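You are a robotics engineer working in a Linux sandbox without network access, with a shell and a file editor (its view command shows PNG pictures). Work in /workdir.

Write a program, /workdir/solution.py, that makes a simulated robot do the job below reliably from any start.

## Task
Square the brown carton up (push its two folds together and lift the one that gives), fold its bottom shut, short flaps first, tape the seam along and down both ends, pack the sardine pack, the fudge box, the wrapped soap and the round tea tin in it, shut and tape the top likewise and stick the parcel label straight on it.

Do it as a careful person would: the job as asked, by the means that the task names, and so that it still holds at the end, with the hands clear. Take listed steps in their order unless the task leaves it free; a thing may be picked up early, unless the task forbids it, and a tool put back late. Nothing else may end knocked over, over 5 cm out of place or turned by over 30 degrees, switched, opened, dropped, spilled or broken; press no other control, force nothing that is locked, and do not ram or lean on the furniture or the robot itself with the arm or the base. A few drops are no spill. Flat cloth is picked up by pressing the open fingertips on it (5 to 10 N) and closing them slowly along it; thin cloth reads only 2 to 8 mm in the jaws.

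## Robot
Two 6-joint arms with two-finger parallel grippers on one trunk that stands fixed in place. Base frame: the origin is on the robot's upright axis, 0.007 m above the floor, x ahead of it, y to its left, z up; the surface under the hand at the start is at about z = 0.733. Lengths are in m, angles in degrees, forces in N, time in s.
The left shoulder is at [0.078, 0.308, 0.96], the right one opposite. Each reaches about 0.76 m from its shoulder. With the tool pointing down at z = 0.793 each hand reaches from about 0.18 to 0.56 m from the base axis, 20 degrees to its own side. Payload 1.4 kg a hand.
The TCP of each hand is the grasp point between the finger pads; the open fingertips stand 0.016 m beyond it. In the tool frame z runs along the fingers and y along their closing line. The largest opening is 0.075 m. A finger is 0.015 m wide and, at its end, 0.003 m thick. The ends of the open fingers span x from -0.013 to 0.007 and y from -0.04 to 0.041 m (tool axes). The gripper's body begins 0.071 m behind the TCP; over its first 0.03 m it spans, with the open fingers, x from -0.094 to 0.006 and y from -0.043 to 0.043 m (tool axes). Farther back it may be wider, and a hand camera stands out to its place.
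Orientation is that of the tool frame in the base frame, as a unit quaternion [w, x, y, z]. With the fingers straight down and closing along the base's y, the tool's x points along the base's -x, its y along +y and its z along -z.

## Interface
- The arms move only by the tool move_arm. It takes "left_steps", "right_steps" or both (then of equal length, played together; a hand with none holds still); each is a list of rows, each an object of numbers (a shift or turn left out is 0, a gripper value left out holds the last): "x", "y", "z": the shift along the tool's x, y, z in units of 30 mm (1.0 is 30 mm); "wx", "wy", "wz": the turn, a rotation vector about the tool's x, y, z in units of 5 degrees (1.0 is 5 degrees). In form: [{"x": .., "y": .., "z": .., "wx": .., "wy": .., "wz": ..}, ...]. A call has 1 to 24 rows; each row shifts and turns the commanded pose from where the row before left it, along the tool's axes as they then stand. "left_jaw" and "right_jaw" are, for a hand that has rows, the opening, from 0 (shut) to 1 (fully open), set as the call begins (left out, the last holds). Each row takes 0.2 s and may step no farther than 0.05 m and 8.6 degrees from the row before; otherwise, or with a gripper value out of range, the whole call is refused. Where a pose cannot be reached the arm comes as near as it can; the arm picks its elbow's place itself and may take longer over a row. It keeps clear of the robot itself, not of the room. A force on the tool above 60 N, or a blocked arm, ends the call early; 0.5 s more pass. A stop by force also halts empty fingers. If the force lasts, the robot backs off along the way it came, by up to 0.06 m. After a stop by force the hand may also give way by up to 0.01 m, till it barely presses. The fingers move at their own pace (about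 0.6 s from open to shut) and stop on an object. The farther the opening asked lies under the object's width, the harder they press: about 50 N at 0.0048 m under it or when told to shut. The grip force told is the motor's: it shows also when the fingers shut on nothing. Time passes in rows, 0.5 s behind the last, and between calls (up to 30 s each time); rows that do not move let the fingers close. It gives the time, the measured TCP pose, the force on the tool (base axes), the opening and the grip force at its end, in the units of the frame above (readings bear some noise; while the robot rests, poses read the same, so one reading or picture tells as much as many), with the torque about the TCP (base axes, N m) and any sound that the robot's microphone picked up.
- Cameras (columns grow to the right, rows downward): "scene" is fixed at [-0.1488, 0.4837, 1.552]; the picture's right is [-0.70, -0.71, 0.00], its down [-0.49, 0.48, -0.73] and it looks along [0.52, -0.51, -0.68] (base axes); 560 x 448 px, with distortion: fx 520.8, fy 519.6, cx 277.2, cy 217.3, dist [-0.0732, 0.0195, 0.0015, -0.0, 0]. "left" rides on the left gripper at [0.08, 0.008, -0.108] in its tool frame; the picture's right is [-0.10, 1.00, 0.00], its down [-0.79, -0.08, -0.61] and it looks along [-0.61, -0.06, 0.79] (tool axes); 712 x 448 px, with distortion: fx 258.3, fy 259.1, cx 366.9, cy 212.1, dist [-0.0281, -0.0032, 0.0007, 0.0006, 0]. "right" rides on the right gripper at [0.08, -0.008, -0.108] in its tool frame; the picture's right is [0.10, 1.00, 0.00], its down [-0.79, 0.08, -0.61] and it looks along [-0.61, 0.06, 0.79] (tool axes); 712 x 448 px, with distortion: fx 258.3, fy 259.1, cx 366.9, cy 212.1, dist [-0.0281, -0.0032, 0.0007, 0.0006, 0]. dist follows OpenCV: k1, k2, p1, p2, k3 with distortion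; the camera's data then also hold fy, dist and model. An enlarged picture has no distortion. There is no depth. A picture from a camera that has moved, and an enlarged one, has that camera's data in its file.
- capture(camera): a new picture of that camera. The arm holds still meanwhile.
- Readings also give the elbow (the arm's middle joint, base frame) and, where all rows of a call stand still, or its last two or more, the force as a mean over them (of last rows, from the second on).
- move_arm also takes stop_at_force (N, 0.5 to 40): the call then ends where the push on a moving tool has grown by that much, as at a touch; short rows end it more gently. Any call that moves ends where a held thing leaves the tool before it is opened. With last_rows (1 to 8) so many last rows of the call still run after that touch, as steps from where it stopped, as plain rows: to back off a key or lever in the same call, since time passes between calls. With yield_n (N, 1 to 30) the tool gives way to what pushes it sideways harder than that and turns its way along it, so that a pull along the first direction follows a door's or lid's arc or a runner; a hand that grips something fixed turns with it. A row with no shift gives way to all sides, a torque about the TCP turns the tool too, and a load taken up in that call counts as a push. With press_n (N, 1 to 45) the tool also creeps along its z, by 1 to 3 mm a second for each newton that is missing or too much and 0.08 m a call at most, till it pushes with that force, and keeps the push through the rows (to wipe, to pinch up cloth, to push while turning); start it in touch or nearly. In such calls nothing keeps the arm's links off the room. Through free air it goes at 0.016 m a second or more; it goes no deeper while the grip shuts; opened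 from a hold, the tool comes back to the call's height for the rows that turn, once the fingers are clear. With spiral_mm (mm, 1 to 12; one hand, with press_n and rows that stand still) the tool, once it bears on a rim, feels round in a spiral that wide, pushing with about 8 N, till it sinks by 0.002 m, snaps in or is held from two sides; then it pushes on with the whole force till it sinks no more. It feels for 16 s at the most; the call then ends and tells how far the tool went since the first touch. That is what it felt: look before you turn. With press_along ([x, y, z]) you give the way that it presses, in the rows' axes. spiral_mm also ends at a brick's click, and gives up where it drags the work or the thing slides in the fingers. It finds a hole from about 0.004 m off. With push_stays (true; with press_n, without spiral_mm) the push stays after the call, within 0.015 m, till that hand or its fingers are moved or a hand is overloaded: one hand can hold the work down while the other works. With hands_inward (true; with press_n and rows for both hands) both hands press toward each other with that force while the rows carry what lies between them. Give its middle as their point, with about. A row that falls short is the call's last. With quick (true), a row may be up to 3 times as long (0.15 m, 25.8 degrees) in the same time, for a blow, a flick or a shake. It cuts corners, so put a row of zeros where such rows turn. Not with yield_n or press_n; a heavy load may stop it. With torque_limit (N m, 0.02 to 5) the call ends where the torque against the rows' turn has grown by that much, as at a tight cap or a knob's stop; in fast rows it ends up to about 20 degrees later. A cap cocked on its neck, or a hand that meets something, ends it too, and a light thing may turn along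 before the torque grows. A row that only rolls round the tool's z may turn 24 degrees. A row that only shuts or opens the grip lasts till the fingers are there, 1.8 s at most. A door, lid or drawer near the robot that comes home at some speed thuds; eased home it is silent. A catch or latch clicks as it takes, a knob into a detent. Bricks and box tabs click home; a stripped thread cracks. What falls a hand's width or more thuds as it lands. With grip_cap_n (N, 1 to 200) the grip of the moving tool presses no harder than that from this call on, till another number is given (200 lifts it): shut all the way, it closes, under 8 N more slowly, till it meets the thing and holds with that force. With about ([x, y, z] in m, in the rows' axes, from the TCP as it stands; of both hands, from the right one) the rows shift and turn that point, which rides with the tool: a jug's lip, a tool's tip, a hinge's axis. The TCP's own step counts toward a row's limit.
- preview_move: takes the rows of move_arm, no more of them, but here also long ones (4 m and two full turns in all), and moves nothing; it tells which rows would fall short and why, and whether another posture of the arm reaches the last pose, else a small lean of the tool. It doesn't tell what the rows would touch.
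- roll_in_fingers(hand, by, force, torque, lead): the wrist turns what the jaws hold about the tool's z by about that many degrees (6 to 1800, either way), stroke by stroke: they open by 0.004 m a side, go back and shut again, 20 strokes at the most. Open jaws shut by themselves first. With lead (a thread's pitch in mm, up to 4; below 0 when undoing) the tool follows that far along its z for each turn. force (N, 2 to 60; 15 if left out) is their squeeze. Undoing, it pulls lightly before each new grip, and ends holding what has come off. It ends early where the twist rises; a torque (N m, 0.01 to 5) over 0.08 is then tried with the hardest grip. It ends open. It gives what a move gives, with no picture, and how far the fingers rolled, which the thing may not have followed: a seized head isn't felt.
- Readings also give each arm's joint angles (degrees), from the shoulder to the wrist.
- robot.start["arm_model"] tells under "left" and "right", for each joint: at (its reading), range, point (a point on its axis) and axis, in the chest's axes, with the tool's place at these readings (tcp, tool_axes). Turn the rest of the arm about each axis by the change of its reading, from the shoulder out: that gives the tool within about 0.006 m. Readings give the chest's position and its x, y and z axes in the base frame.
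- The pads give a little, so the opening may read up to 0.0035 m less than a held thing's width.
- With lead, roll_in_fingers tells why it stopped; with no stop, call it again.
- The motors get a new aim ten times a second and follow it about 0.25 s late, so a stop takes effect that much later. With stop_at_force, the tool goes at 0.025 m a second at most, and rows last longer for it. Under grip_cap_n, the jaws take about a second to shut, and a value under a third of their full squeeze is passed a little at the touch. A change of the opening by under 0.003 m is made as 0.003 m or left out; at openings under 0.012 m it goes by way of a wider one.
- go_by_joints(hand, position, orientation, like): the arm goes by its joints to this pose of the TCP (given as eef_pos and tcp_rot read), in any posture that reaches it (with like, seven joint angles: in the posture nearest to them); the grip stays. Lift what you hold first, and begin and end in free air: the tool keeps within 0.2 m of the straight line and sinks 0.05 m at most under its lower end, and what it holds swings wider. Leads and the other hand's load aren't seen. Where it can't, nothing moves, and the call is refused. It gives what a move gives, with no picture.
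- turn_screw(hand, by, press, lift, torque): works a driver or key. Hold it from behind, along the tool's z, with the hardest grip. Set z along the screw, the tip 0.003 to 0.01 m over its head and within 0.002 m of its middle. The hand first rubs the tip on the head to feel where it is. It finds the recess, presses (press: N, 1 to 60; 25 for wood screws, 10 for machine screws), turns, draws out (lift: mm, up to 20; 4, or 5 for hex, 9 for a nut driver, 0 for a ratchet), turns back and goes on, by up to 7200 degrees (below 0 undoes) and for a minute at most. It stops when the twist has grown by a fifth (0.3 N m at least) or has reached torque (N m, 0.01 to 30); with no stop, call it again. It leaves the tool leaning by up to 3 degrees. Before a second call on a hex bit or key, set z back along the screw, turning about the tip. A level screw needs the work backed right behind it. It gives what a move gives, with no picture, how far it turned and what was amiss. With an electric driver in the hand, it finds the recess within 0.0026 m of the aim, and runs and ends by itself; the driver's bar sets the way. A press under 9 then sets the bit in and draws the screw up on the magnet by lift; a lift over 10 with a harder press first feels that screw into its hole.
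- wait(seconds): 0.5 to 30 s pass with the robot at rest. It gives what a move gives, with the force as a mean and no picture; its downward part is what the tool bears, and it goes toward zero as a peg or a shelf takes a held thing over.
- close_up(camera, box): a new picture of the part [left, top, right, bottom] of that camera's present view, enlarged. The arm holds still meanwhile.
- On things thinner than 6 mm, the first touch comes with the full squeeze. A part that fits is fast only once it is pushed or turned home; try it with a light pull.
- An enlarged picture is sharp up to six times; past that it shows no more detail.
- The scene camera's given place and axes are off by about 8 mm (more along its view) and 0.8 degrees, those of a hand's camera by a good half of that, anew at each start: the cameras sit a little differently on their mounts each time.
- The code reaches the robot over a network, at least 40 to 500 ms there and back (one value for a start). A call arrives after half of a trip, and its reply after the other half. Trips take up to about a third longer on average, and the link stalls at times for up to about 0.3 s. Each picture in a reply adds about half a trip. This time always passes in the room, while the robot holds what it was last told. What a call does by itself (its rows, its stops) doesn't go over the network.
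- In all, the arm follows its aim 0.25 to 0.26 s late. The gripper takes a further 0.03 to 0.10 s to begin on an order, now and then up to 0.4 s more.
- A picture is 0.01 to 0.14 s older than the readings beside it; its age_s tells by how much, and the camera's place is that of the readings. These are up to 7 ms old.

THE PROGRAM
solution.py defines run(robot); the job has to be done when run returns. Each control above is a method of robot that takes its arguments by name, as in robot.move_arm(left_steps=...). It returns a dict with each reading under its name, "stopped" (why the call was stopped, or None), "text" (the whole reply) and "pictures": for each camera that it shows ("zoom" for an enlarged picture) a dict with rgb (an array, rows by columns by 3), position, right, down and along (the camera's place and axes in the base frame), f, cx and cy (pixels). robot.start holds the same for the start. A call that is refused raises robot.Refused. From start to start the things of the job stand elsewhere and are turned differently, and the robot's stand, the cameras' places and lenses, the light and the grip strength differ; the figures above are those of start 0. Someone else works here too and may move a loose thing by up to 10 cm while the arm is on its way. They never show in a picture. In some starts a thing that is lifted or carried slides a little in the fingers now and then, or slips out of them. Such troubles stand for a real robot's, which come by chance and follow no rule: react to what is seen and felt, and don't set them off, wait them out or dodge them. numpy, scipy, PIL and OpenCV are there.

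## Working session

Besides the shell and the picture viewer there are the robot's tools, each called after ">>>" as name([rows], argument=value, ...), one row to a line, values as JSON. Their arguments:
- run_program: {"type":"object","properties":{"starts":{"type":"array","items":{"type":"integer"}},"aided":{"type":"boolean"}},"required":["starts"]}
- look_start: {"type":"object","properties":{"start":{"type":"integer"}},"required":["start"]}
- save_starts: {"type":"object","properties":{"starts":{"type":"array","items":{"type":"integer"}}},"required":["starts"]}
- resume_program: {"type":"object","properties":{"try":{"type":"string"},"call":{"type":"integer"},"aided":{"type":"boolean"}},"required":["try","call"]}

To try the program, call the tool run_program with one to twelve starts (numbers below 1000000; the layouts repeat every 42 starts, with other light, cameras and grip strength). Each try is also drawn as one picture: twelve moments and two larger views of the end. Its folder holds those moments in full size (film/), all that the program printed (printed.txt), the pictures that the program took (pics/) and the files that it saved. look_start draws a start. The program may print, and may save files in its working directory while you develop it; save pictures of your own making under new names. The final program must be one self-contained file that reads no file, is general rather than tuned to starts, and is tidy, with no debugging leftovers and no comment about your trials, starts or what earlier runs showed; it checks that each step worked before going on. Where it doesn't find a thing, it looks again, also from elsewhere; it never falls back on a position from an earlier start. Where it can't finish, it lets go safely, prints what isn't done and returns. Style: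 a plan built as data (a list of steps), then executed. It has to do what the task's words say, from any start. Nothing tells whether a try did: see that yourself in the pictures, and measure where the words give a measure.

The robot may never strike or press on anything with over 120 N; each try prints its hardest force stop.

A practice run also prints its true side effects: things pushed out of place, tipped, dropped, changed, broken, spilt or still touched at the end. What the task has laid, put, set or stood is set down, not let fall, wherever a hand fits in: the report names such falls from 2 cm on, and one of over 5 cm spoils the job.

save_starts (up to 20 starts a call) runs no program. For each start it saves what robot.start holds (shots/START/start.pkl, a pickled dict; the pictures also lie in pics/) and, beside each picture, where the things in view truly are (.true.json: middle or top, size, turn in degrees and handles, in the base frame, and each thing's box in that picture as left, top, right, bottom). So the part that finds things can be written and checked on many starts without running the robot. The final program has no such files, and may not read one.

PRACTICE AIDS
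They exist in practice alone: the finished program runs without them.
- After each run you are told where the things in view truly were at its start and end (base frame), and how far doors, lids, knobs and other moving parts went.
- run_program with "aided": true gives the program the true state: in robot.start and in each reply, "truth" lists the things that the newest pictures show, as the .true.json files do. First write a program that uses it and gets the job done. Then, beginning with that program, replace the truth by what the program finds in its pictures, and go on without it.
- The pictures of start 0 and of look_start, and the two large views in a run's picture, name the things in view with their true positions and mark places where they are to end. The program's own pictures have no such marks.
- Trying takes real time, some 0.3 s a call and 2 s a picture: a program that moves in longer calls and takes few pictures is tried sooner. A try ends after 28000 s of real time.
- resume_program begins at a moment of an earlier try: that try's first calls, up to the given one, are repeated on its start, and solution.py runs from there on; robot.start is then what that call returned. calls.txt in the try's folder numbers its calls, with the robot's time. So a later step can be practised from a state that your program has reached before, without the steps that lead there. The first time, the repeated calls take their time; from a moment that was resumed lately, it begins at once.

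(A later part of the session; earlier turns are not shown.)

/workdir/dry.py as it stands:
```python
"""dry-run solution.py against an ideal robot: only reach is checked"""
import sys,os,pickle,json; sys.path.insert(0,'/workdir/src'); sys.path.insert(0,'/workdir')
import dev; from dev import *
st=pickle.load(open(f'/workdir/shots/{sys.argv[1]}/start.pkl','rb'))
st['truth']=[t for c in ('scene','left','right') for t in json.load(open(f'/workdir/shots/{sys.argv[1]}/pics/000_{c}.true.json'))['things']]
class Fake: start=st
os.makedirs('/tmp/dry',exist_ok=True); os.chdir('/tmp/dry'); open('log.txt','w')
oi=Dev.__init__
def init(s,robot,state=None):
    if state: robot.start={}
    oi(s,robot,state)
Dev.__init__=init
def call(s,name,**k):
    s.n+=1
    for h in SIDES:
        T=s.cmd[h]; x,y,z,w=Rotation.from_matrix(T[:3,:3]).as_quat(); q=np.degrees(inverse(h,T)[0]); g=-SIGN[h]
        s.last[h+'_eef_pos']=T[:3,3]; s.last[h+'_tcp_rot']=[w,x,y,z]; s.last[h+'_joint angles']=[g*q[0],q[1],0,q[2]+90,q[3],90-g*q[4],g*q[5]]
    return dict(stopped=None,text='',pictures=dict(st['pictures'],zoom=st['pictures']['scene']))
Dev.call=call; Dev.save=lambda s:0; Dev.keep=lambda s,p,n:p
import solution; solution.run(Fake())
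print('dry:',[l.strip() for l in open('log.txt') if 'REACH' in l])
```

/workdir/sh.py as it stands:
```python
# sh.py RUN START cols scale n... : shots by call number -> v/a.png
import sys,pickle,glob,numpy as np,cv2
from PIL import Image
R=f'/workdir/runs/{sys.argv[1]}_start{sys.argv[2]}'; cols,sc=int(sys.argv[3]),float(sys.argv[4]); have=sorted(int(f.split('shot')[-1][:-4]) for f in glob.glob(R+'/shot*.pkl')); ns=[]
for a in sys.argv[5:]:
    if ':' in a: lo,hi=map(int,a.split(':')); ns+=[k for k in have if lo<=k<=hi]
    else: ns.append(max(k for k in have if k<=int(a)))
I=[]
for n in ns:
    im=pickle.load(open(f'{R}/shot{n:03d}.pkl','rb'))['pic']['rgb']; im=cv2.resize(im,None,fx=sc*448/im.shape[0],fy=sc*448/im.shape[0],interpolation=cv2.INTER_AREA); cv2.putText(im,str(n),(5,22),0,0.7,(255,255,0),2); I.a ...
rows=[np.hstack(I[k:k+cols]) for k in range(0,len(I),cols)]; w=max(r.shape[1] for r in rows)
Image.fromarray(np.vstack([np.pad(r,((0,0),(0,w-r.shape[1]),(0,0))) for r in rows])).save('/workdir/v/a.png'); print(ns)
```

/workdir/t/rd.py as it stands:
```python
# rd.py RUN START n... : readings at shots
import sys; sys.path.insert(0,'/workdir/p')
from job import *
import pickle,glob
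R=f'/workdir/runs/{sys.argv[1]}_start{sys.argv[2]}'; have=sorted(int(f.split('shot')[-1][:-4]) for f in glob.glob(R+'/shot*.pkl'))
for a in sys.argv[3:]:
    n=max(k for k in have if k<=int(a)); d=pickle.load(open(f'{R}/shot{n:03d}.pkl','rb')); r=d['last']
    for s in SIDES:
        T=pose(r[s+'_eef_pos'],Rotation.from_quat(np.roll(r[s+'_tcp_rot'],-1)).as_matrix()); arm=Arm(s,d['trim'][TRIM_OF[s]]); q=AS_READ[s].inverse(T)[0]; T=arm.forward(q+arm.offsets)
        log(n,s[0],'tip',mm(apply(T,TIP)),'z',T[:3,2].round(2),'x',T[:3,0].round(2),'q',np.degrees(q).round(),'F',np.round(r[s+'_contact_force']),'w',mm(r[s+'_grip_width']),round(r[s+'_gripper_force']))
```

View /workdir/v/a.png

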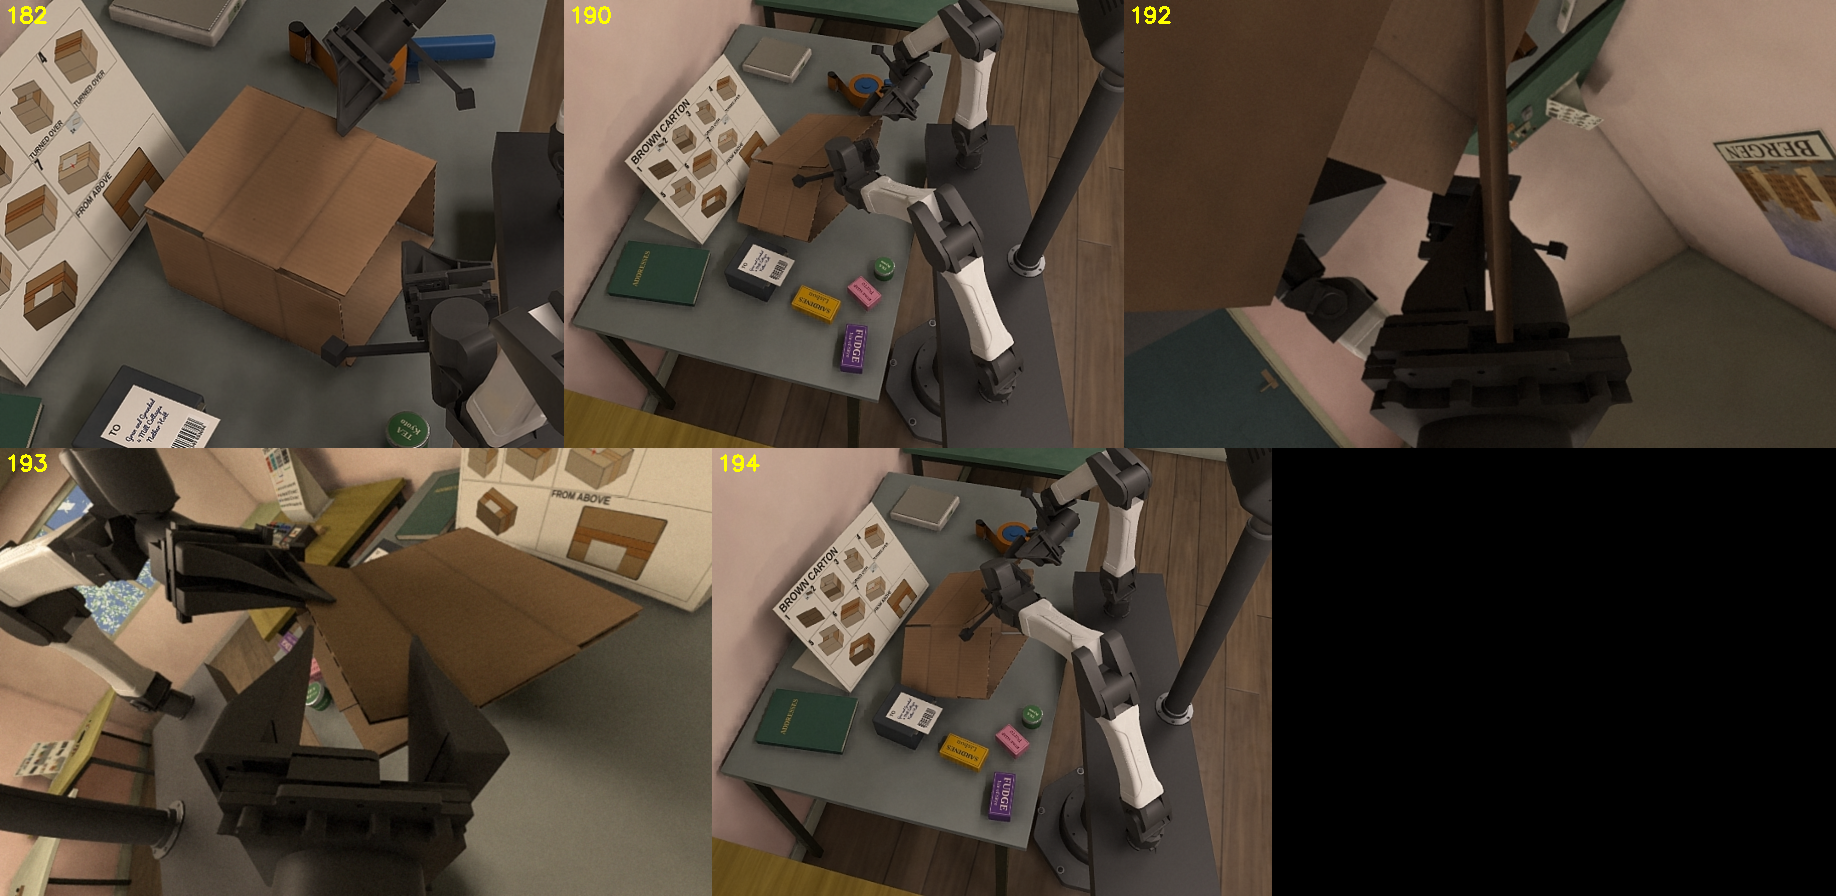

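```bash
cd /workdir && python3 -c "
import pickle
for n in (190,192):
    d=pickle.load(open(f'runs/090_start1/shot{n}.pkl','rb')); print(d['last']['text']); print()
d=pickle.load(open(f'runs/090_start9/shot139.pkl','rb')); print(d['last']['text'])
"; cat p/arms.py; cat t/dry.py
```

```text
time: 417.8
left_eef_pos: [0.3946, -0.2429, 0.9681]
left_tcp_rot: [0.571, 0.794, 0.125, -0.166]
left_contact_force: [-11.5, 16.0, -3.4]
left_moment: [0.3, -0.52, -0.81]
left_grip_width: 0.003
left_gripper_force: 52.8
left_joint angles: [50.8, 41.6, 0.0, 83.6, -11.3, 46.1, -81.9]
left_elbow: [0.1841, 0.149, 1.157]
right_eef_pos: [0.3307, -0.342, 0.9892]
right_tcp_rot: [-0.448, 0.801, 0.064, 0.391]
right_contact_force: [3.3, -3.6, 4.5]
right_moment: [-0.31, 0.01, 0.14]
right_grip_width: 0.0583
right_gripper_force: 0.9
right_joint angles: [-47.5, 7.2, 0.0, 133.5, 71.2, 20.1, 100.7]
right_elbow: [0.0959, -0.339, 1.222]
left joints allow a turn about the tool's z of: [30.0, -200.0]
chest position: [-0.0001, 0.0, 0.96]
chest axes: [[1.0, 0.0, 0.0], [0.0, 1.0, 0.0], [0.0, 0.0, 1.0]]

time: 421.4
left_eef_pos: [0.3848, -0.2356, 0.993]
left_tcp_rot: [0.477, 0.779, 0.343, -0.216]
left_contact_force: [-6.5, 4.0, -14.4]
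left_moment: [0.53, -0.76, -1.78]
left_grip_width: 0.0043
left_gripper_force: 53.5
left_joint angles: [53.5, 39.0, 0.0, 71.3, 12.0, 57.4, -60.7]
left_elbow: [0.171, 0.1501, 1.1649]
right_eef_pos: [0.3373, -0.3484, 1.0023]
right_tcp_rot: [-0.452, 0.783, 0.056, 0.424]
right_contact_force: [5.4, -6.2, 6.1]
right_moment: [-0.39, 0.0, 0.17]
right_grip_width: 0.058
right_gripper_force: 0.0
right_joint angles: [-47.5, 7.2, 0.0, 132.8, 71.3, 15.8, 100.3]
right_elbow: [0.0959, -0.339, 1.222]
left joints allow a turn about the tool's z of: [60.0, -170.0]
chest position: [-0.0001, 0.0, 0.96]
chest axes: [[1.0, 0.0, 0.0], [0.0, 1.0, 0.0], [0.0, 0.0, 1.0]]

time: 244.6
left_eef_pos: [0.5371, -0.1365, 1.1206]
left_tcp_rot: [0.534, 0.492, 0.647, -0.233]
left_contact_force: [-8.1, 7.5, 2.2]
left_moment: [1.7, -0.16, -0.43]
left_grip_width: 0.0028
left_gripper_force: 53.9
left_joint angles: [38.4, 43.9, 0.0, 39.1, 27.2, 68.8, -21.2]
left_elbow: [0.219, 0.174, 1.15]
right_eef_pos: [0.2244, -0.2606, 1.099]
right_tcp_rot: [-0.407, 0.757, -0.481, 0.175]
right_contact_force: [0.8, -0.5, 4.2]
right_moment: [0.1, -0.07, 0.04]
right_grip_width: 0.0581
right_gripper_force: 0.1
right_joint angles: [5.8, -61.0, 0.0, 123.5, 68.6, 67.8, -99.1]
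right_elbow: [-0.1498, -0.3209, 1.088]
left joints allow a turn about the tool's z of: [100.0, -130.0]
chest position: [-0.0, -0.0002, 0.96]
chest axes: [[1.0, 0.0, 0.0], [0.0, 1.0, 0.0], [0.0, 0.0, 1.0]]
from geometry import *

# ---------------------------------------------------------------- the robot's build

SIDES = ("left", "right")
SIGN = {"left": 1.0, "right": -1.0}
OTHER = {"left": "right", "right": "left"}

# Joint vectors are in radians: base yaw, three pitches, wrist yaw, roll; all right-handed,
# and zero with the upper arm upright and the rest pointing ahead.
UPPER, FORE, FORE_UP, WRIST, HAND, HAND_SIDE = 0.264, 0.245, 0.06, 0.074, 0.1663, 0.044
LINKS = pose([[0, 0, 0], [0.02, 0, 0], [0, 0, UPPER], [FORE, 0, FORE_UP], [WRIST, 0, 0], [0, 0, 0]])
JOINT_AXES = (2, 1, 1, 1, 2, 0)
TOOL = pose([HAND, 0, -HAND_SIDE], np.column_stack([-Z, Y, X]))
SHOULDER = {side: np.array([0.06, 0.3 * SIGN[side], 0.96]) for side in SIDES}
LOW = {"left": np.radians([-173, -88, -88, -88, -88, -118]), "right": np.radians([-148, -88, -88, -88, -88, -118])}
HIGH = {"left": np.radians([148, 118, 85, 88, 88, 118]), "right": np.radians([173, 118, 85, 88, 88, 118])}
STIFFNESS = np.array([80.0, 80, 80, 10, 10, 10])
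FRICTION = np.radians([0.4, 1.0, 1.0, 1.2, 1.2, 1.2])
MOUNT = {side: pose([0.08, 0.008 * s, -0.108], axes([-0.61, -0.06 * s, 0.79], [-0.1 * s, 1, 0])) for side, s in SIGN.items()}
TRUE_AT = np.radians([0, 10, 16, 64, 0, 0])
TIP = np.array([-0.003, 0.0, 0.016])
ARM_BALLS = {1: np.array([(0, 0, 0.065, 0.042), (0, 0, 0.13, 0.042), (0, 0, 0.2, 0.042)]),
             2: np.array([(0, 0, 0, 0.055), (0.06, 0, 0.06, 0.045), (0.12, 0, 0.06, 0.038), (0.18, 0, 0.06, 0.038), (0.02, 0, 0.045, 0.08)]),
             3: np.array([(0, 0, 0, 0.045), (0.03, 0, 0.05, 0.035), (0.074, 0, 0.06, 0.037)])}
POLE = np.outer([-0.09, -0.04, 0.02], Z)
TRUNK = [Solid(pose([0, 0, 0.82]), (0.165, 0.42, 0.036)), Solid(pose([-0.05, 0, 1.2]), (0.05, 0.1, 0.4))]


def hand_parts(opening):
    """Balls (x, y, z, radius) in the tool frame that cover the two fingers, the body, the motor and the camera."""
    finger = []
    for s in (0.0, 0.2, 0.45, 0.7, 0.95):
        r = 0.0015 + 0.011 * s
        finger += [(x, opening / 2 + r, 0.0145 - 0.078 * s, r) for x in np.linspace(0.005 - r, r - 0.010 - 0.078 * s, 2 + (s > 0.5))]
    return [np.array(finger), np.array(finger) * [1, -1, 1, 1],
            grid((-0.008, -0.044, -0.080), (-0.029, 0.029), [-0.085], [0.016]),
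            grid([-0.044], [0], (-0.12, -0.15, -0.175), [0.032]),
            np.vstack([grid((0.005, 0.023, 0.041, 0.059), [0], [-0.122], [0.008]), (0.088, 0, -0.118, 0.018)])]


def carry(T, balls):
    """Centres of balls that ride on one pose or many."""
    return balls[:, :3] @ np.swapaxes(T[..., :3, :3], -1, -2) + T[..., None, :3, 3]


class Arm:
    """An arm's geometry. Its trim holds the offsets of its joints, and nudges of its camera and of its stand.

    The stand is placed so that the offsets leave the TCP where it is read in the posture TRUE_AT.
    Joint vectors, poses and trims may be single or come in arrays."""

    def __init__(self, side, trim=np.zeros(18)):
        self.side, self.offsets, self.mount = side, trim[..., :6], MOUNT[side] @ nudge(trim[..., 6:12])
        self.stand = pose(SHOULDER[side])
        read, bare = (self.forward(q)[..., :3, 3] for q in (TRUE_AT, TRUE_AT + self.offsets))
        self.stand = pose(read) @ nudge(trim[..., 12:]) @ pose(-bare) @ self.stand

    def frames(self, q):
        """Frames of the six links and of the tool."""
        q = np.asarray(q)
        T, frames, cos, sin = self.stand, [], np.cos(q), np.sin(q)
        for n, k in enumerate(JOINT_AXES):
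            M = LINKS[n] + np.zeros(q.shape[:-1] + (1, 1))
            i, j = (k + 1) % 3, (k + 2) % 3
            M[..., i, i], M[..., j, j], M[..., j, i], M[..., i, j] = cos[..., n], cos[..., n], sin[..., n], -sin[..., n]
            T = T @ M
            frames.append(T)
        return frames + [T @ TOOL]

    def forward(self, q):
        return self.frames(q)[-1]

    def jacobian(self, q, point):
        """How a point of the tool shifts with each joint."""
        frames = self.frames(q)
        w = np.stack([F[..., :3, k] for F, k in zip(frames, JOINT_AXES)], -1)
        return np.cross(w, apply(frames[-1], point)[..., None] - np.stack([F[..., :3, 3] for F in frames[:6]], -1), axis=-2)

    def inverse(self, T):
        """Joints for tool poses, and their least margin to a limit in degrees (below 0: out of reach)."""
        T = inv(self.stand) @ T
        x, y, z = (np.moveaxis(T[..., :3, k], -1, 0) for k in range(3))
        w = np.moveaxis(apply(T, [-HAND_SIDE, 0, -HAND]), -1, 0)
        q1 = np.arctan2(w[1], w[0])
        c, s = np.cos(q1), np.sin(q1)
        pitch = np.arctan2(-z[2], c * z[0] + s * z[1])
        q5 = np.arcsin(np.clip(c * z[1] - s * z[0], -1, 1))
        r = np.hypot(w[0], w[1]) - 0.02 - WRIST * np.cos(pitch)
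        h = w[2] + WRIST * np.sin(pitch)
        fore, d = math.hypot(FORE, FORE_UP), np.hypot(r, h)
        bend = np.arccos(np.clip((d * d - UPPER ** 2 - fore ** 2) / (2 * UPPER * fore), -1, 1))
        q2 = np.arctan2(r, h) - np.arctan2(fore * np.sin(bend), UPPER + fore * np.cos(bend))
        q3 = bend - math.pi / 2 + math.atan2(FORE_UP, FORE)
        q4 = wrap(pitch - q2 - q3, 2 * math.pi)
        up = np.array([c * np.sin(pitch), s * np.sin(pitch), np.cos(pitch)])
        q = np.stack([q1, q2, q3, q4, q5, np.arctan2((up * y).sum(0), -(up * x).sum(0))], -1)
        low, high = self.limits()
        return q, np.minimum(np.degrees(np.minimum(q - low, high - q).min(-1)), 500 * (UPPER + fore - d))

    def limits(self):
        return LOW[self.side] + np.maximum(self.offsets, 0), HIGH[self.side] + np.minimum(self.offsets, 0)

    def balls(self, q, hand):
        """Centres and radii of the balls that cover the arm, after those of its hand."""
        frames = self.frames(q)
        groups = [(frames[6], hand)] + [(frames[k], balls) for k, balls in ARM_BALLS.items()]
        return np.concatenate([carry(*group) for group in groups], -2), np.concatenate([balls[:, 3] for _, balls in groups])

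    def lumps(self, q, opening, own_camera):
        """Convex groups of balls that hide things from a camera."""
        frames = self.frames(q)
        parts = hand_parts(opening)
        parts[:3] = [part * [1, 1, 1, 0] + np.c_[0 * r, 0.3 * r * np.sign(part[:, 1]), 0 * r, 1.3 * r] for part in parts[:3] for r in [part[:, 3]]]
        groups = [(frames[6], part) for part in parts[:4 if own_camera else 5]]
        groups += [(frames[0], np.array([(0, 0, -0.1, 0.05), (0.01, 0, 0, 0.055)])), (frames[2], ARM_BALLS[2][:4]),
                   (frames[1], np.array([(0, 0, 0, 0.045), (0, 0, UPPER, 0.045)])), (frames[3], ARM_BALLS[3])]
        return [(carry(*group), group[1][:, 3] + (0.003 if own_camera else 0.01)) for group in groups]


AS_READ = {side: Arm(side) for side in SIDES}


def off_trunk(side, Q, hand):
    """How far each ball of an arm is from the trunk, as the robot itself reckons it from these joint readings."""
    centres, radii = AS_READ[side].balls(Q, hand)
    return np.min([distance(centres, solid) for solid in TRUNK], 0) - radii


def admissible(side, Q, opening):
    """The nearest joint vectors that the robot will take as a command."""
    for _ in range(2):
        room = off_trunk(side, Q[:, None] + 0.001 * np.eye(7, 6), np.vstack(hand_parts(opening))).min(-1)
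        slope = (room[:, :6] - room[:, 6:]) / 0.001
        Q = Q + slope * np.clip(0.006 - room[:, 6:], 0, 0.02) / ((slope ** 2).sum(1, keepdims=True) + 0.001)
    least = np.maximum(LOW[side], np.radians([-180, -90, -74, -90, -86, -120]))
    return np.clip(Q, least + 0.02, HIGH[side] - [0.02, 0.02, 0.02, 0.02, 0.05, 0.02])
from common import *
from survey import *
import copy
LAY=pickle.load(open('/workdir/t/lay.pkl','rb')); st=pickle.load(open('/workdir/shots/9/start.pkl','rb'))
def make(cls,n):
    class Fake:
        start=st; Refused=KeyError; t=0
        def move_arm(s,**k):
            s.t+=.7+.2*max([len(b) for a,b in k.items() if 'steps' in a]+[0]); r=dict(j.reply,stopped=None,text='',time=s.t)
            for h in SIDES:
                T=AS_READ[h].forward(j.aim[h]); r[h+'_eef_pos']=T[:3,3]; r[h+'_tcp_rot']=np.roll(Rotation.from_matrix(T[:3,:3]).as_quat(),1)
                if h+'_jaw' in k: r[h+'_grip_width']=max(k[h+'_jaw']*.075,getattr(j,'fake_width',.003))
            return r
        wait=move_arm
    class Dry(cls):
        def shoot(s,*a,**k): pass
        look=shoot
        def watch(s,*g,**k):
            if g: s.things['carton']=g[0]
            return s.carton
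        def close_look(s,side,name): j.fake_width=2*GOODS[name][1][1] if name in GOODS else .022; return True
        def review(s): pass
        def check_held(s,side): pass
        def pinch(s,*a): j.fake_width=.003; cls.pinch(s,*a)
    j=Dry(Fake()); j.table,j.things=copy.deepcopy(LAY[n]); j.home=dict(j.things)
    feet=corners([s for s in j.solids() if s.colour]); j.free=cv2.convexHull(feet[feet[:,2]<j.table+.02,:2].astype(np.float32))[:,0].astype(float)
    j.step_back(); return j
def from_ck(cls,path):
    j=make(cls,3)
    with open('/workdir/runs/'+path,'rb') as f: pickle.load(f); d=pickle.load(f)[0]
    j.__dict__.update(d); return j
def replay(cls,run,n,count=3):
    """A job in the state of the last checkpoint before call n, with the readings and the last pictures of call n; its real watch() is j.real_watch."""
    import harness,os,types
    ck=[f for f in sorted(glob.glob(f'/workdir/runs/{run}/ck*.pkl')) if int(f[-8:-4])<=n][-1]
    j=from_ck(cls,ck[14:]); shots=[]
    for k in range(n-count+1,n+1):
        d=pickle.load(open(f'/workdir/runs/{run}/shot{k:03d}.pkl','rb')); r=j.reply=d['last']; p=d['pic']
        cam=min(SIDES,key=lambda s:np.linalg.norm(np.array(r[s+'_eef_pos'])-p['position'])); cam=cam if np.linalg.norm(np.array(r[cam+'_eef_pos'])-p['position'])<.2 else 'scene'
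        shots.append(j.snapshot(cam,p))
    j.restart(*SIDES); harness.H.T=d['T']; harness.H.job=j; j.true=harness.true_carton()
    j.look=lambda *a,**k:[j.view(s) for s in shots]; j.real_watch=types.MethodType(cls.watch,j); return j
```

```bash
cd /workdir && python3 sh.py 090 9 4 0.9 125 133 135 137 139:141; cd t; python3 rd.py 090 9 125 133 135 137 141 | grep ' l '
```

```text
[125, 133, 135, 137, 139, 140, 141]
125 l tip [263 -42 912] z [0.32 -0.92 -0.21] x [0.85 0.38 -0.35] q [-62 10 74 -73 -8 74] F [-3 1 -2] w 50 0
133 l tip [411 -89 1.02e+03] z [0.27 -0.95 -0.17] x [0.88 0.31 -0.35] q [-42 10 36 -36 -32 79] F [-8 4 -1] w 3 54
135 l tip [451 -114 1.12e+03] z [0.36 -0.9 -0.25] x [0.62 0.44 -0.65] q [-43 13 2 -0 -24 58] F [-5 6 -5] w 3 54
137 l tip [493 -136 1.11e+03] z [0.4 -0.84 -0.38] x [0.22 0.48 -0.85] q [-41 29 -27 20 -22 36] F [-8 6 -7] w 3 54
141 l tip [544 -145 1.11e+03] z [0.46 -0.82 -0.34] x [-0.02 0.38 -0.93] q [-38 44 -51 27 -21 21] F [-8 8 2] w 3 54
```

View /workdir/v/a.png

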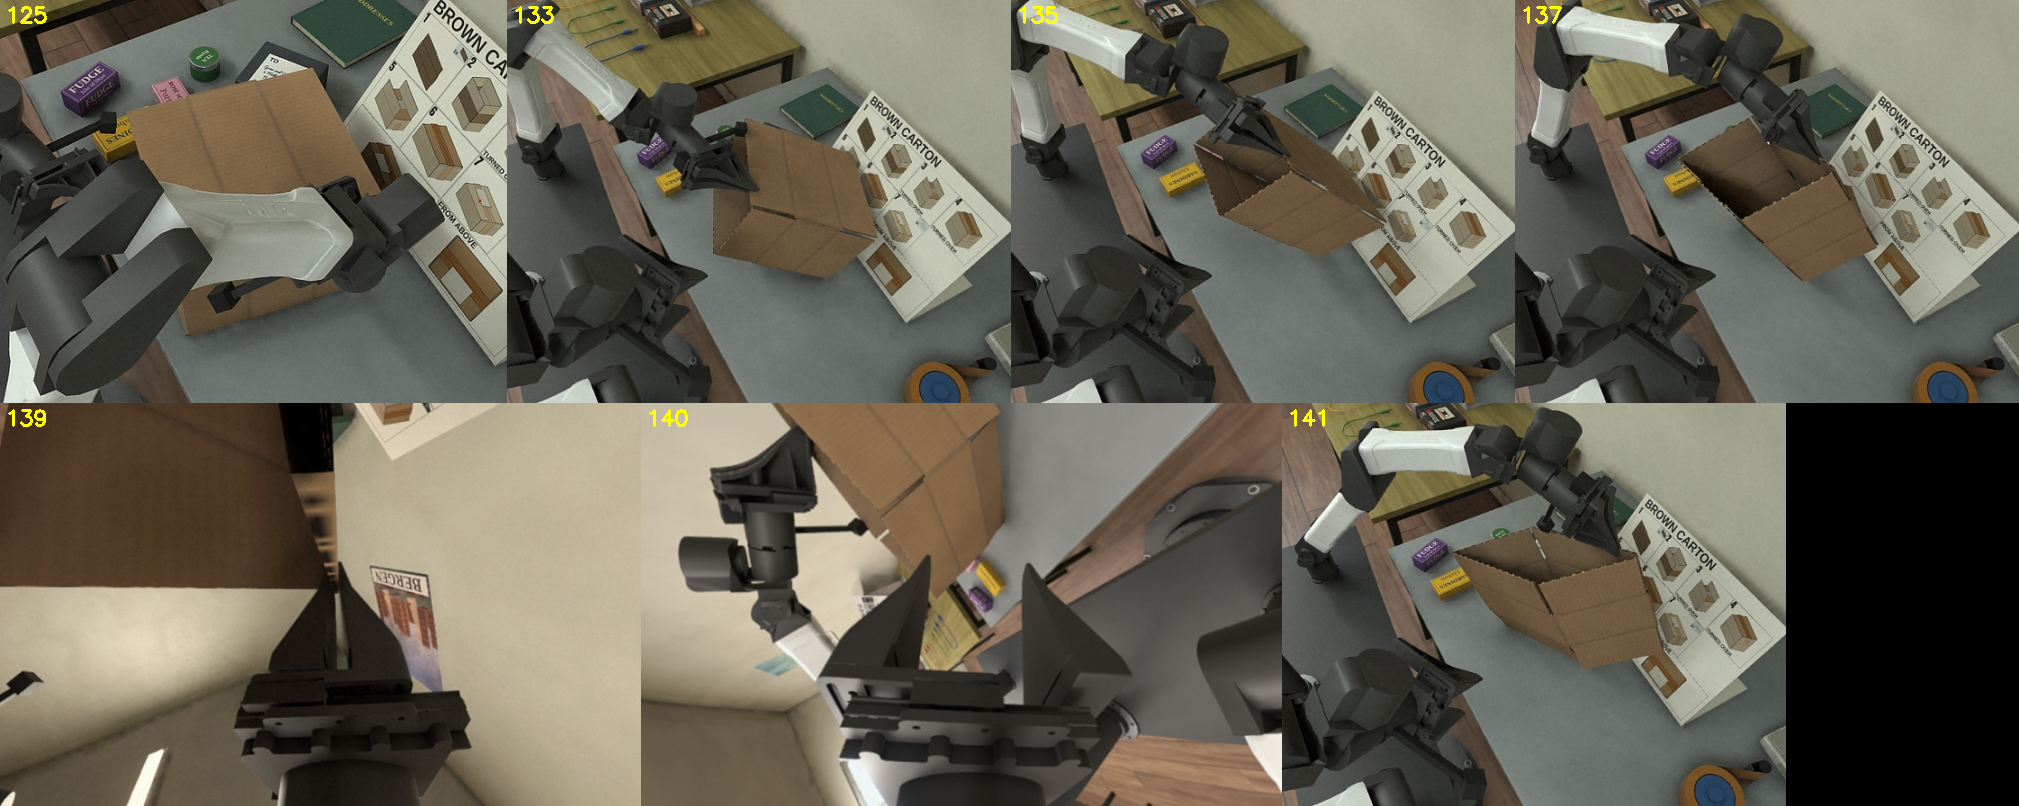

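```bash
cd /workdir; cat p/models.py | sed -n 1,75p
```

```text
from sight import *

# ---------------------------------------------------------------- the things' shapes

# A thing's form is the list of values that its shape takes besides its pose.
Thing = namedtuple("Thing", "pose form", defaults=((),))

# The carton's frame rides on its front wall: origin in the middle of the squared carton, x along the seam,
# z towards its top. Its form is the corner's angle and those of its eight flaps, inward from straight.
LENGTH, WIDTH, HEIGHT, FLAP, CARD = 0.244, 0.174, 0.101, 0.085, 0.004
WALLS = ("left", "back", "right", "front")
SHORT, LONG = WALLS[::2], WALLS[1::2]
ENDS = {"top": 1, "bottom": -1}
HINGES = ["corner"] + [(wall, end) for end in ENDS for wall in WALLS]

# Colour, usual half sizes and number of sides.
GOODS = {"sardine pack": ("yellow", (0.052, 0.028, 0.0135), 4), "fudge box": ("purple", (0.05, 0.024, 0.018), 4),
         "wrapped soap": ("pink", (0.0385, 0.0245, 0.014), 4), "tea tin": ("green", (0.0255, 0.0255, 0.0195), 24)}

# The tape gun's frame: origin in the roller, x away from the handle, y towards the roll.
ROLL, HANDLE, GUN_MIDDLE, ROLLER = np.array([-0.1073, 0.0578, 0.002]), np.array([-0.23, 0.031, 0]), np.array([-0.115, 0.045, 0]), 0.013

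# The label's frame: x from its free end towards the feeder's back. Its form is the angle by which it droops beyond the free end.
LABEL, LABEL_CREASE, FEEDER_HEIGHT = (0.057, 0.038, 0.0003), -0.015 * X, 0.0745


def carton_plates(carton):
    """Walls and flaps, each with x along the crease, y outward and z away from the middle or the crease."""
    B, form = carton
    turns = rot(Z, np.array([-form[0], 0, 180 - form[0], 180]))
    along, across = (LENGTH - CARD) * X / 2, (WIDTH - CARD) * turns[2, :, 0] / 2
    walls = B @ pose(np.array([along, across, -along, -across]) + across - (WIDTH - CARD) * Y / 2, turns) @ pose(CARD / 2 * Y)
    halves, rims = np.tile([WIDTH - CARD, LENGTH - CARD], 2) / 2, np.tile([HEIGHT / 2 - 0.0035, HEIGHT / 2], 2)
    plates = {wall: Solid(W, (half, CARD / 2, rim), "card") for wall, W, half, rim in zip(WALLS, walls, halves, rims)}
    for (end, s), angles in zip(ENDS.items(), np.reshape(form[1:], (2, 4))):
        poses = walls @ np.diag([s, 1, s, 1]) @ pose(rims[:, None] * Z, rot(X, angles)) @ pose(FLAP / 2 * Z)
        plates.update({(wall, end): Solid(F, (half - 0.002, CARD / 2, FLAP / 2), "card") for wall, F, half in zip(WALLS, poses, halves)})
    return plates


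def angle(carton, hinge):
    return carton.form[HINGES.index(hinge)]


def flap_angles(carton, walls, end):
    return np.array([angle(carton, (wall, end)) for wall in walls])


def bent(carton, angles):
    """The carton with other angles at some hinges."""
    return carton._replace(form=np.array([angles.get(hinge, now) for hinge, now in zip(HINGES, carton.form)], float))


def shape(name, thing):
    """The solids that make up a thing."""
    if name == "carton":
        return list(carton_plates(thing).values())
    if name in GOODS:
        colour, half, sides = GOODS[name]
        return [Solid(thing.pose @ pose((thing.form[0] - 1) * half[2] * Z), np.multiply(half, thing.form[0]), colour, sides)]
    if name == "label":
        return [Solid(thing.pose @ pose(LABEL_CREASE, rot(Y, droop)) @ pose(half * X), (abs(half), *LABEL[1:]), "white")
                for half, droop in ((-0.021, 0), (0.036, thing.form[0]))]
    return moved(thing.pose, {
        "tape gun": [Solid(pose(ROLL), (0.053, 0.053, 0.024), "orange", 24), Solid(pose(ROLL), (0.0355, 0.0355, 0.026), "blue", 24),
                     Solid(pose(HANDLE), (0.0635, 0.011, 0.014), "blue"), Solid(pose([-0.022, 0.008, 0]), (0.035, 0.018, 0.027))],
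        "feeder": [Solid(pose(), LABEL, "white"), Solid(pose([0.0305, 0, -0.038]), (0.053, 0.059, 0.0365), "dark")],
        "leaflet": [Solid(turn(Y, 29.5) @ pose(0.152 * Z), (0.001, 0.212, 0.152), "white"),
                    Solid(turn(Y, 29.5) @ pose([0.045, 0, 0.14]), (0.04, 0.19, 0.13))]}[name])


def stances(name, table):
    """The ways in which a thing may lie on the table, at the base frame's axis."""
    if name == "carton":
        return [Thing(pose((table + (WIDTH + CARD) / 2) * Z, rot(X, 90)), np.array([2.0] + [0] * 8))]
```

```bash
cd /workdir && grep -E "STEP|FAILED|AND" runs/090_start5/log.txt | cut -c1-200 | sed -n 4,22p; grep -E "STEP|FAILED|AND" runs/090_start10/log.txt | cut -c1-200 | sed -n 8,30p
```

```text
280 STEP 4 square | sim 474 wall 502 cpu 51
324 STEP 5 crease_short | sim 535 wall 557 cpu 54
357 FAILED fold_short the left hand was held up (fold_short:173 push_flaps:126 creep:185 move:180 play:167)
382 STEP 5 crease_short | sim 587 wall 626 cpu 66
388 STEP 6 fold_short | sim 587 wall 632 cpu 67
468 STEP 7 fold_long | sim 712 wall 763 cpu 73
500 STEP 8 set_for_taping | sim 771 wall 834 cpu 99
610 STEP 9 tape | sim 906 wall 1027 cpu 108
628 STEP 10 return_gun | sim 928 wall 1054 cpu 109
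671 STEP 11 turn_over | sim 981 wall 1114 cpu 116
709 FAILED pack the right hand lacks reach or room (pack:71 take:102 come_to:171)
764 FAILED pack the right hand lacks reach or room (pack:71 take:102 come_to:171)
799 FAILED pack stopped in row 6 (left hand): the held thing left the tool; the commanded pose is now the measured one (pack:69 shift_aside:164 take:119 move:180 play:158)
466 STEP 8 set_for_taping | sim 704 wall 769 cpu 86
608 STEP 9 tape | sim 872 wall 997 cpu 93
645 FAILED return_gun the tape gun did not get down to its place (return_gun:69 put:141)
675 STEP 10 return_gun | sim 955 wall 1107 cpu 99
718 STEP 11 turn_over | sim 1008 wall 1166 cpu 104
769 STEP 12 pack | sim 1074 wall 1228 cpu 110
822 STEP 13 pack | sim 1131 wall 1287 cpu 114
872 FAILED pack stopped in row 6 (right hand): the held thing left the tool; the commanded pose is now the measured one (pack:71 take:119 move:180 play:158)
876   AND stopped in row 1 (right hand): the held thing left the tool; the commanded pose is now the measured one
895 FAILED pack the wrapped soap slipped out of the jaws (pack:77 check_held:77)
925 FAILED pack the right hand was held up (pack:69 shift_aside:164 take:98 push_free:87 move:180 play:167)
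1008 FAILED pack the right hand lacks reach or room (pack:76 come_to:171)
```

```bash
cd /workdir && grep -n "pinch_for\|lookout(" p/*.py | cut -c1-200; for r in 086_start0 086_start2 088_start4 090_start5 090_start7 090_start8 090_start10; do echo $r; grep -A9 " stand " runs/$r/log.txt | grep -E "stand| (76|70|65|60) \(\(" | sed 's/top.*//' | cut -c1-150 | sed -n '1p;2p;5,6p'; done
```

```text
p/closer.py:94:            return [self.pinch_for("left", hinge, cartons, [waiting] * 5, slip_out=True)], cartons[-1]
p/closer.py:96:        pinch = self.pinch_for("left", hinge, cartons, [waiting] * 4, slip_out=True)
p/closer.py:149:                choice = cheapest(self.pinch_for(side, hinge, cartons) for side in SIDES)
p/former.py:107:        return max(left.cost, right.cost, holding.cost, self.pinch_for("left", ("back", "bottom"), [tube, tipped(tube)], others, (0, -12, -24)).cost)
p/former.py:253:    def pinch_for(self, side, hinge, cartons, others=(), skews=(0,), slip_out=False):
p/former.py:324:            choice = self.pinch_for("left", ("back", "bottom"), cartons, [self.joints("right")] * 2, (0, -12, -24))
p/former.py:332:        self.lookout("right", cartons[-1].pose[:3, 3], 0.48, 0.34)
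p/former.py:361:                left = self.pinch_for("left", (first, "bottom"), cartons)
p/former.py:363:                    right = self.pinch_for("right", (second, "bottom"), cartons, self.arms["left"].inverse(left.poses)[0])
p/handler.py:105:            self.lookout(other, choice.poses[-1][:3, 3], 0.5, 0.42)
p/handler.py:126:                self.lookout(side, middle, 0.3 + 0.12 * attempt, 0.3 - 0.1 * attempt)
p/handler.py:156:            self.lookout(side, self.carton.pose[:3, 3])
p/labeller.py:39:                self.lookout("right", self.point("left"), 0.3, 0.15)
p/planner.py:179:    def lookout(self, side, target, far=0.42, aside=0.3):
p/survey.py:76:            self.lookout(side, target, 0.55, 0.25 - 0.1 * (attempt % 2))
p/survey.py:131:            self.lookout(side, np.array([0.42, y, self.table]), 0.4, -1)
p/taper.py:157:        self.lookout("left", S[:3, 3], 0.5, 0.45)
086_start0
171    stand 1.71 ((l 1.4)) [360 -157] 118
186     ([437 -137 139] 76 ((3 [0 4 -8]))) TRUE [441 -134 143] yaw 90 roll 111 pitch 1 c 74 
192     ([360 -157 187] 60 ((3 [13 2 7]))) TRUE [352 -130 169] yaw 115 roll 168 pitch 4 c 55 
194     ([360 -157 136] 60 ((3 [-2 2 -7]))) TRUE [359 -130 137] yaw 117 roll 179 pitch 1 c 50 
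086_start2
333    stand 2.81 ((l 2.3)) [360 -197] 118
347     ([376 -162 139] 76 ((3 [1 1 -4]))) TRUE [375 -148 143] yaw 85 roll 117 pitch 1 c 71 
353     ([360 -197 188] 60 ((3 [0 -0 0]))) TRUE [361 -184 178] yaw 117 roll 175 pitch 1 c 57 
355     ([360 -197 137] 60 ((3 [-2 1 -8]))) TRUE [367 -162 137] yaw 119 roll 179 pitch 0 c 49 
088_start4
090_start5
203    stand 3.94 ((l 1.4)) [460 -128] 148
218     ([618 -214 142] 76 ((3 [4 4 -15]))) TRUE [618 -204 156] yaw 75 roll 116 pitch 0 c 70 
224     ([460 -128 188] 60 ((3 [-2 2 -3]))) TRUE [454 -124 184] yaw 148 roll 179 pitch 1 c 58 
226     ([460 -128 138] 60 ((3 [-0 2 -6]))) TRUE [448 -113 139] yaw 148 roll 180 pitch 0 c 54 
090_start7
234    stand 5.99 ((l 1)) [380 -168] 148
248     ([517 -194 142] 76 ((3 [3 4 -1]))) TRUE [506 -219 135] yaw 87 roll 115 pitch 0 c 82 
254     ([380 -168 188] 60 ((3 [-0 -0 -3]))) TRUE [381 -181 184] yaw 147 roll 177 pitch 2 c 66 
256     ([380 -168 138] 60 ((3 [-1 2 -2]))) TRUE [374 -164 139] yaw 148 roll 179 pitch 1 c 57 
090_start8
241    stand 4.05 ((l 1.6)) [340 -208] 148
255     ([408 -92 141] 76 ((3 [1 7 -9]))) TRUE [411 -137 144] yaw 85 roll 110 pitch 0 c 88 
261     ([340 -208 186] 60 ((3 [-3 2 3]))) TRUE [346 -211 169] yaw 148 roll 172 pitch 2 c 64 
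263     ([340 -208 136] 60 ((3 [-8 6 -10]))) TRUE [338 -190 138] yaw 148 roll 179 pitch 0 c 52 
090_start10
196    stand 2.45 ((l 1.9)) [400 -157] 118
211     ([503 -64 141] 76 ((3 [1 5 -6]))) TRUE [507 -72 145] yaw 102 roll 109 pitch 1 c 78 
217     ([400 -157 186] 60 ((3 [1 -2 1]))) TRUE [400 -173 173] yaw 117 roll 172 pitch 2 c 69 
219     ([400 -157 136] 60 ((3 [-3 5 -11]))) TRUE [404 -152 141] yaw 119 roll 177 pitch 0 c 57 grep: runs/088_start4/log.txt: No such file or directory
```

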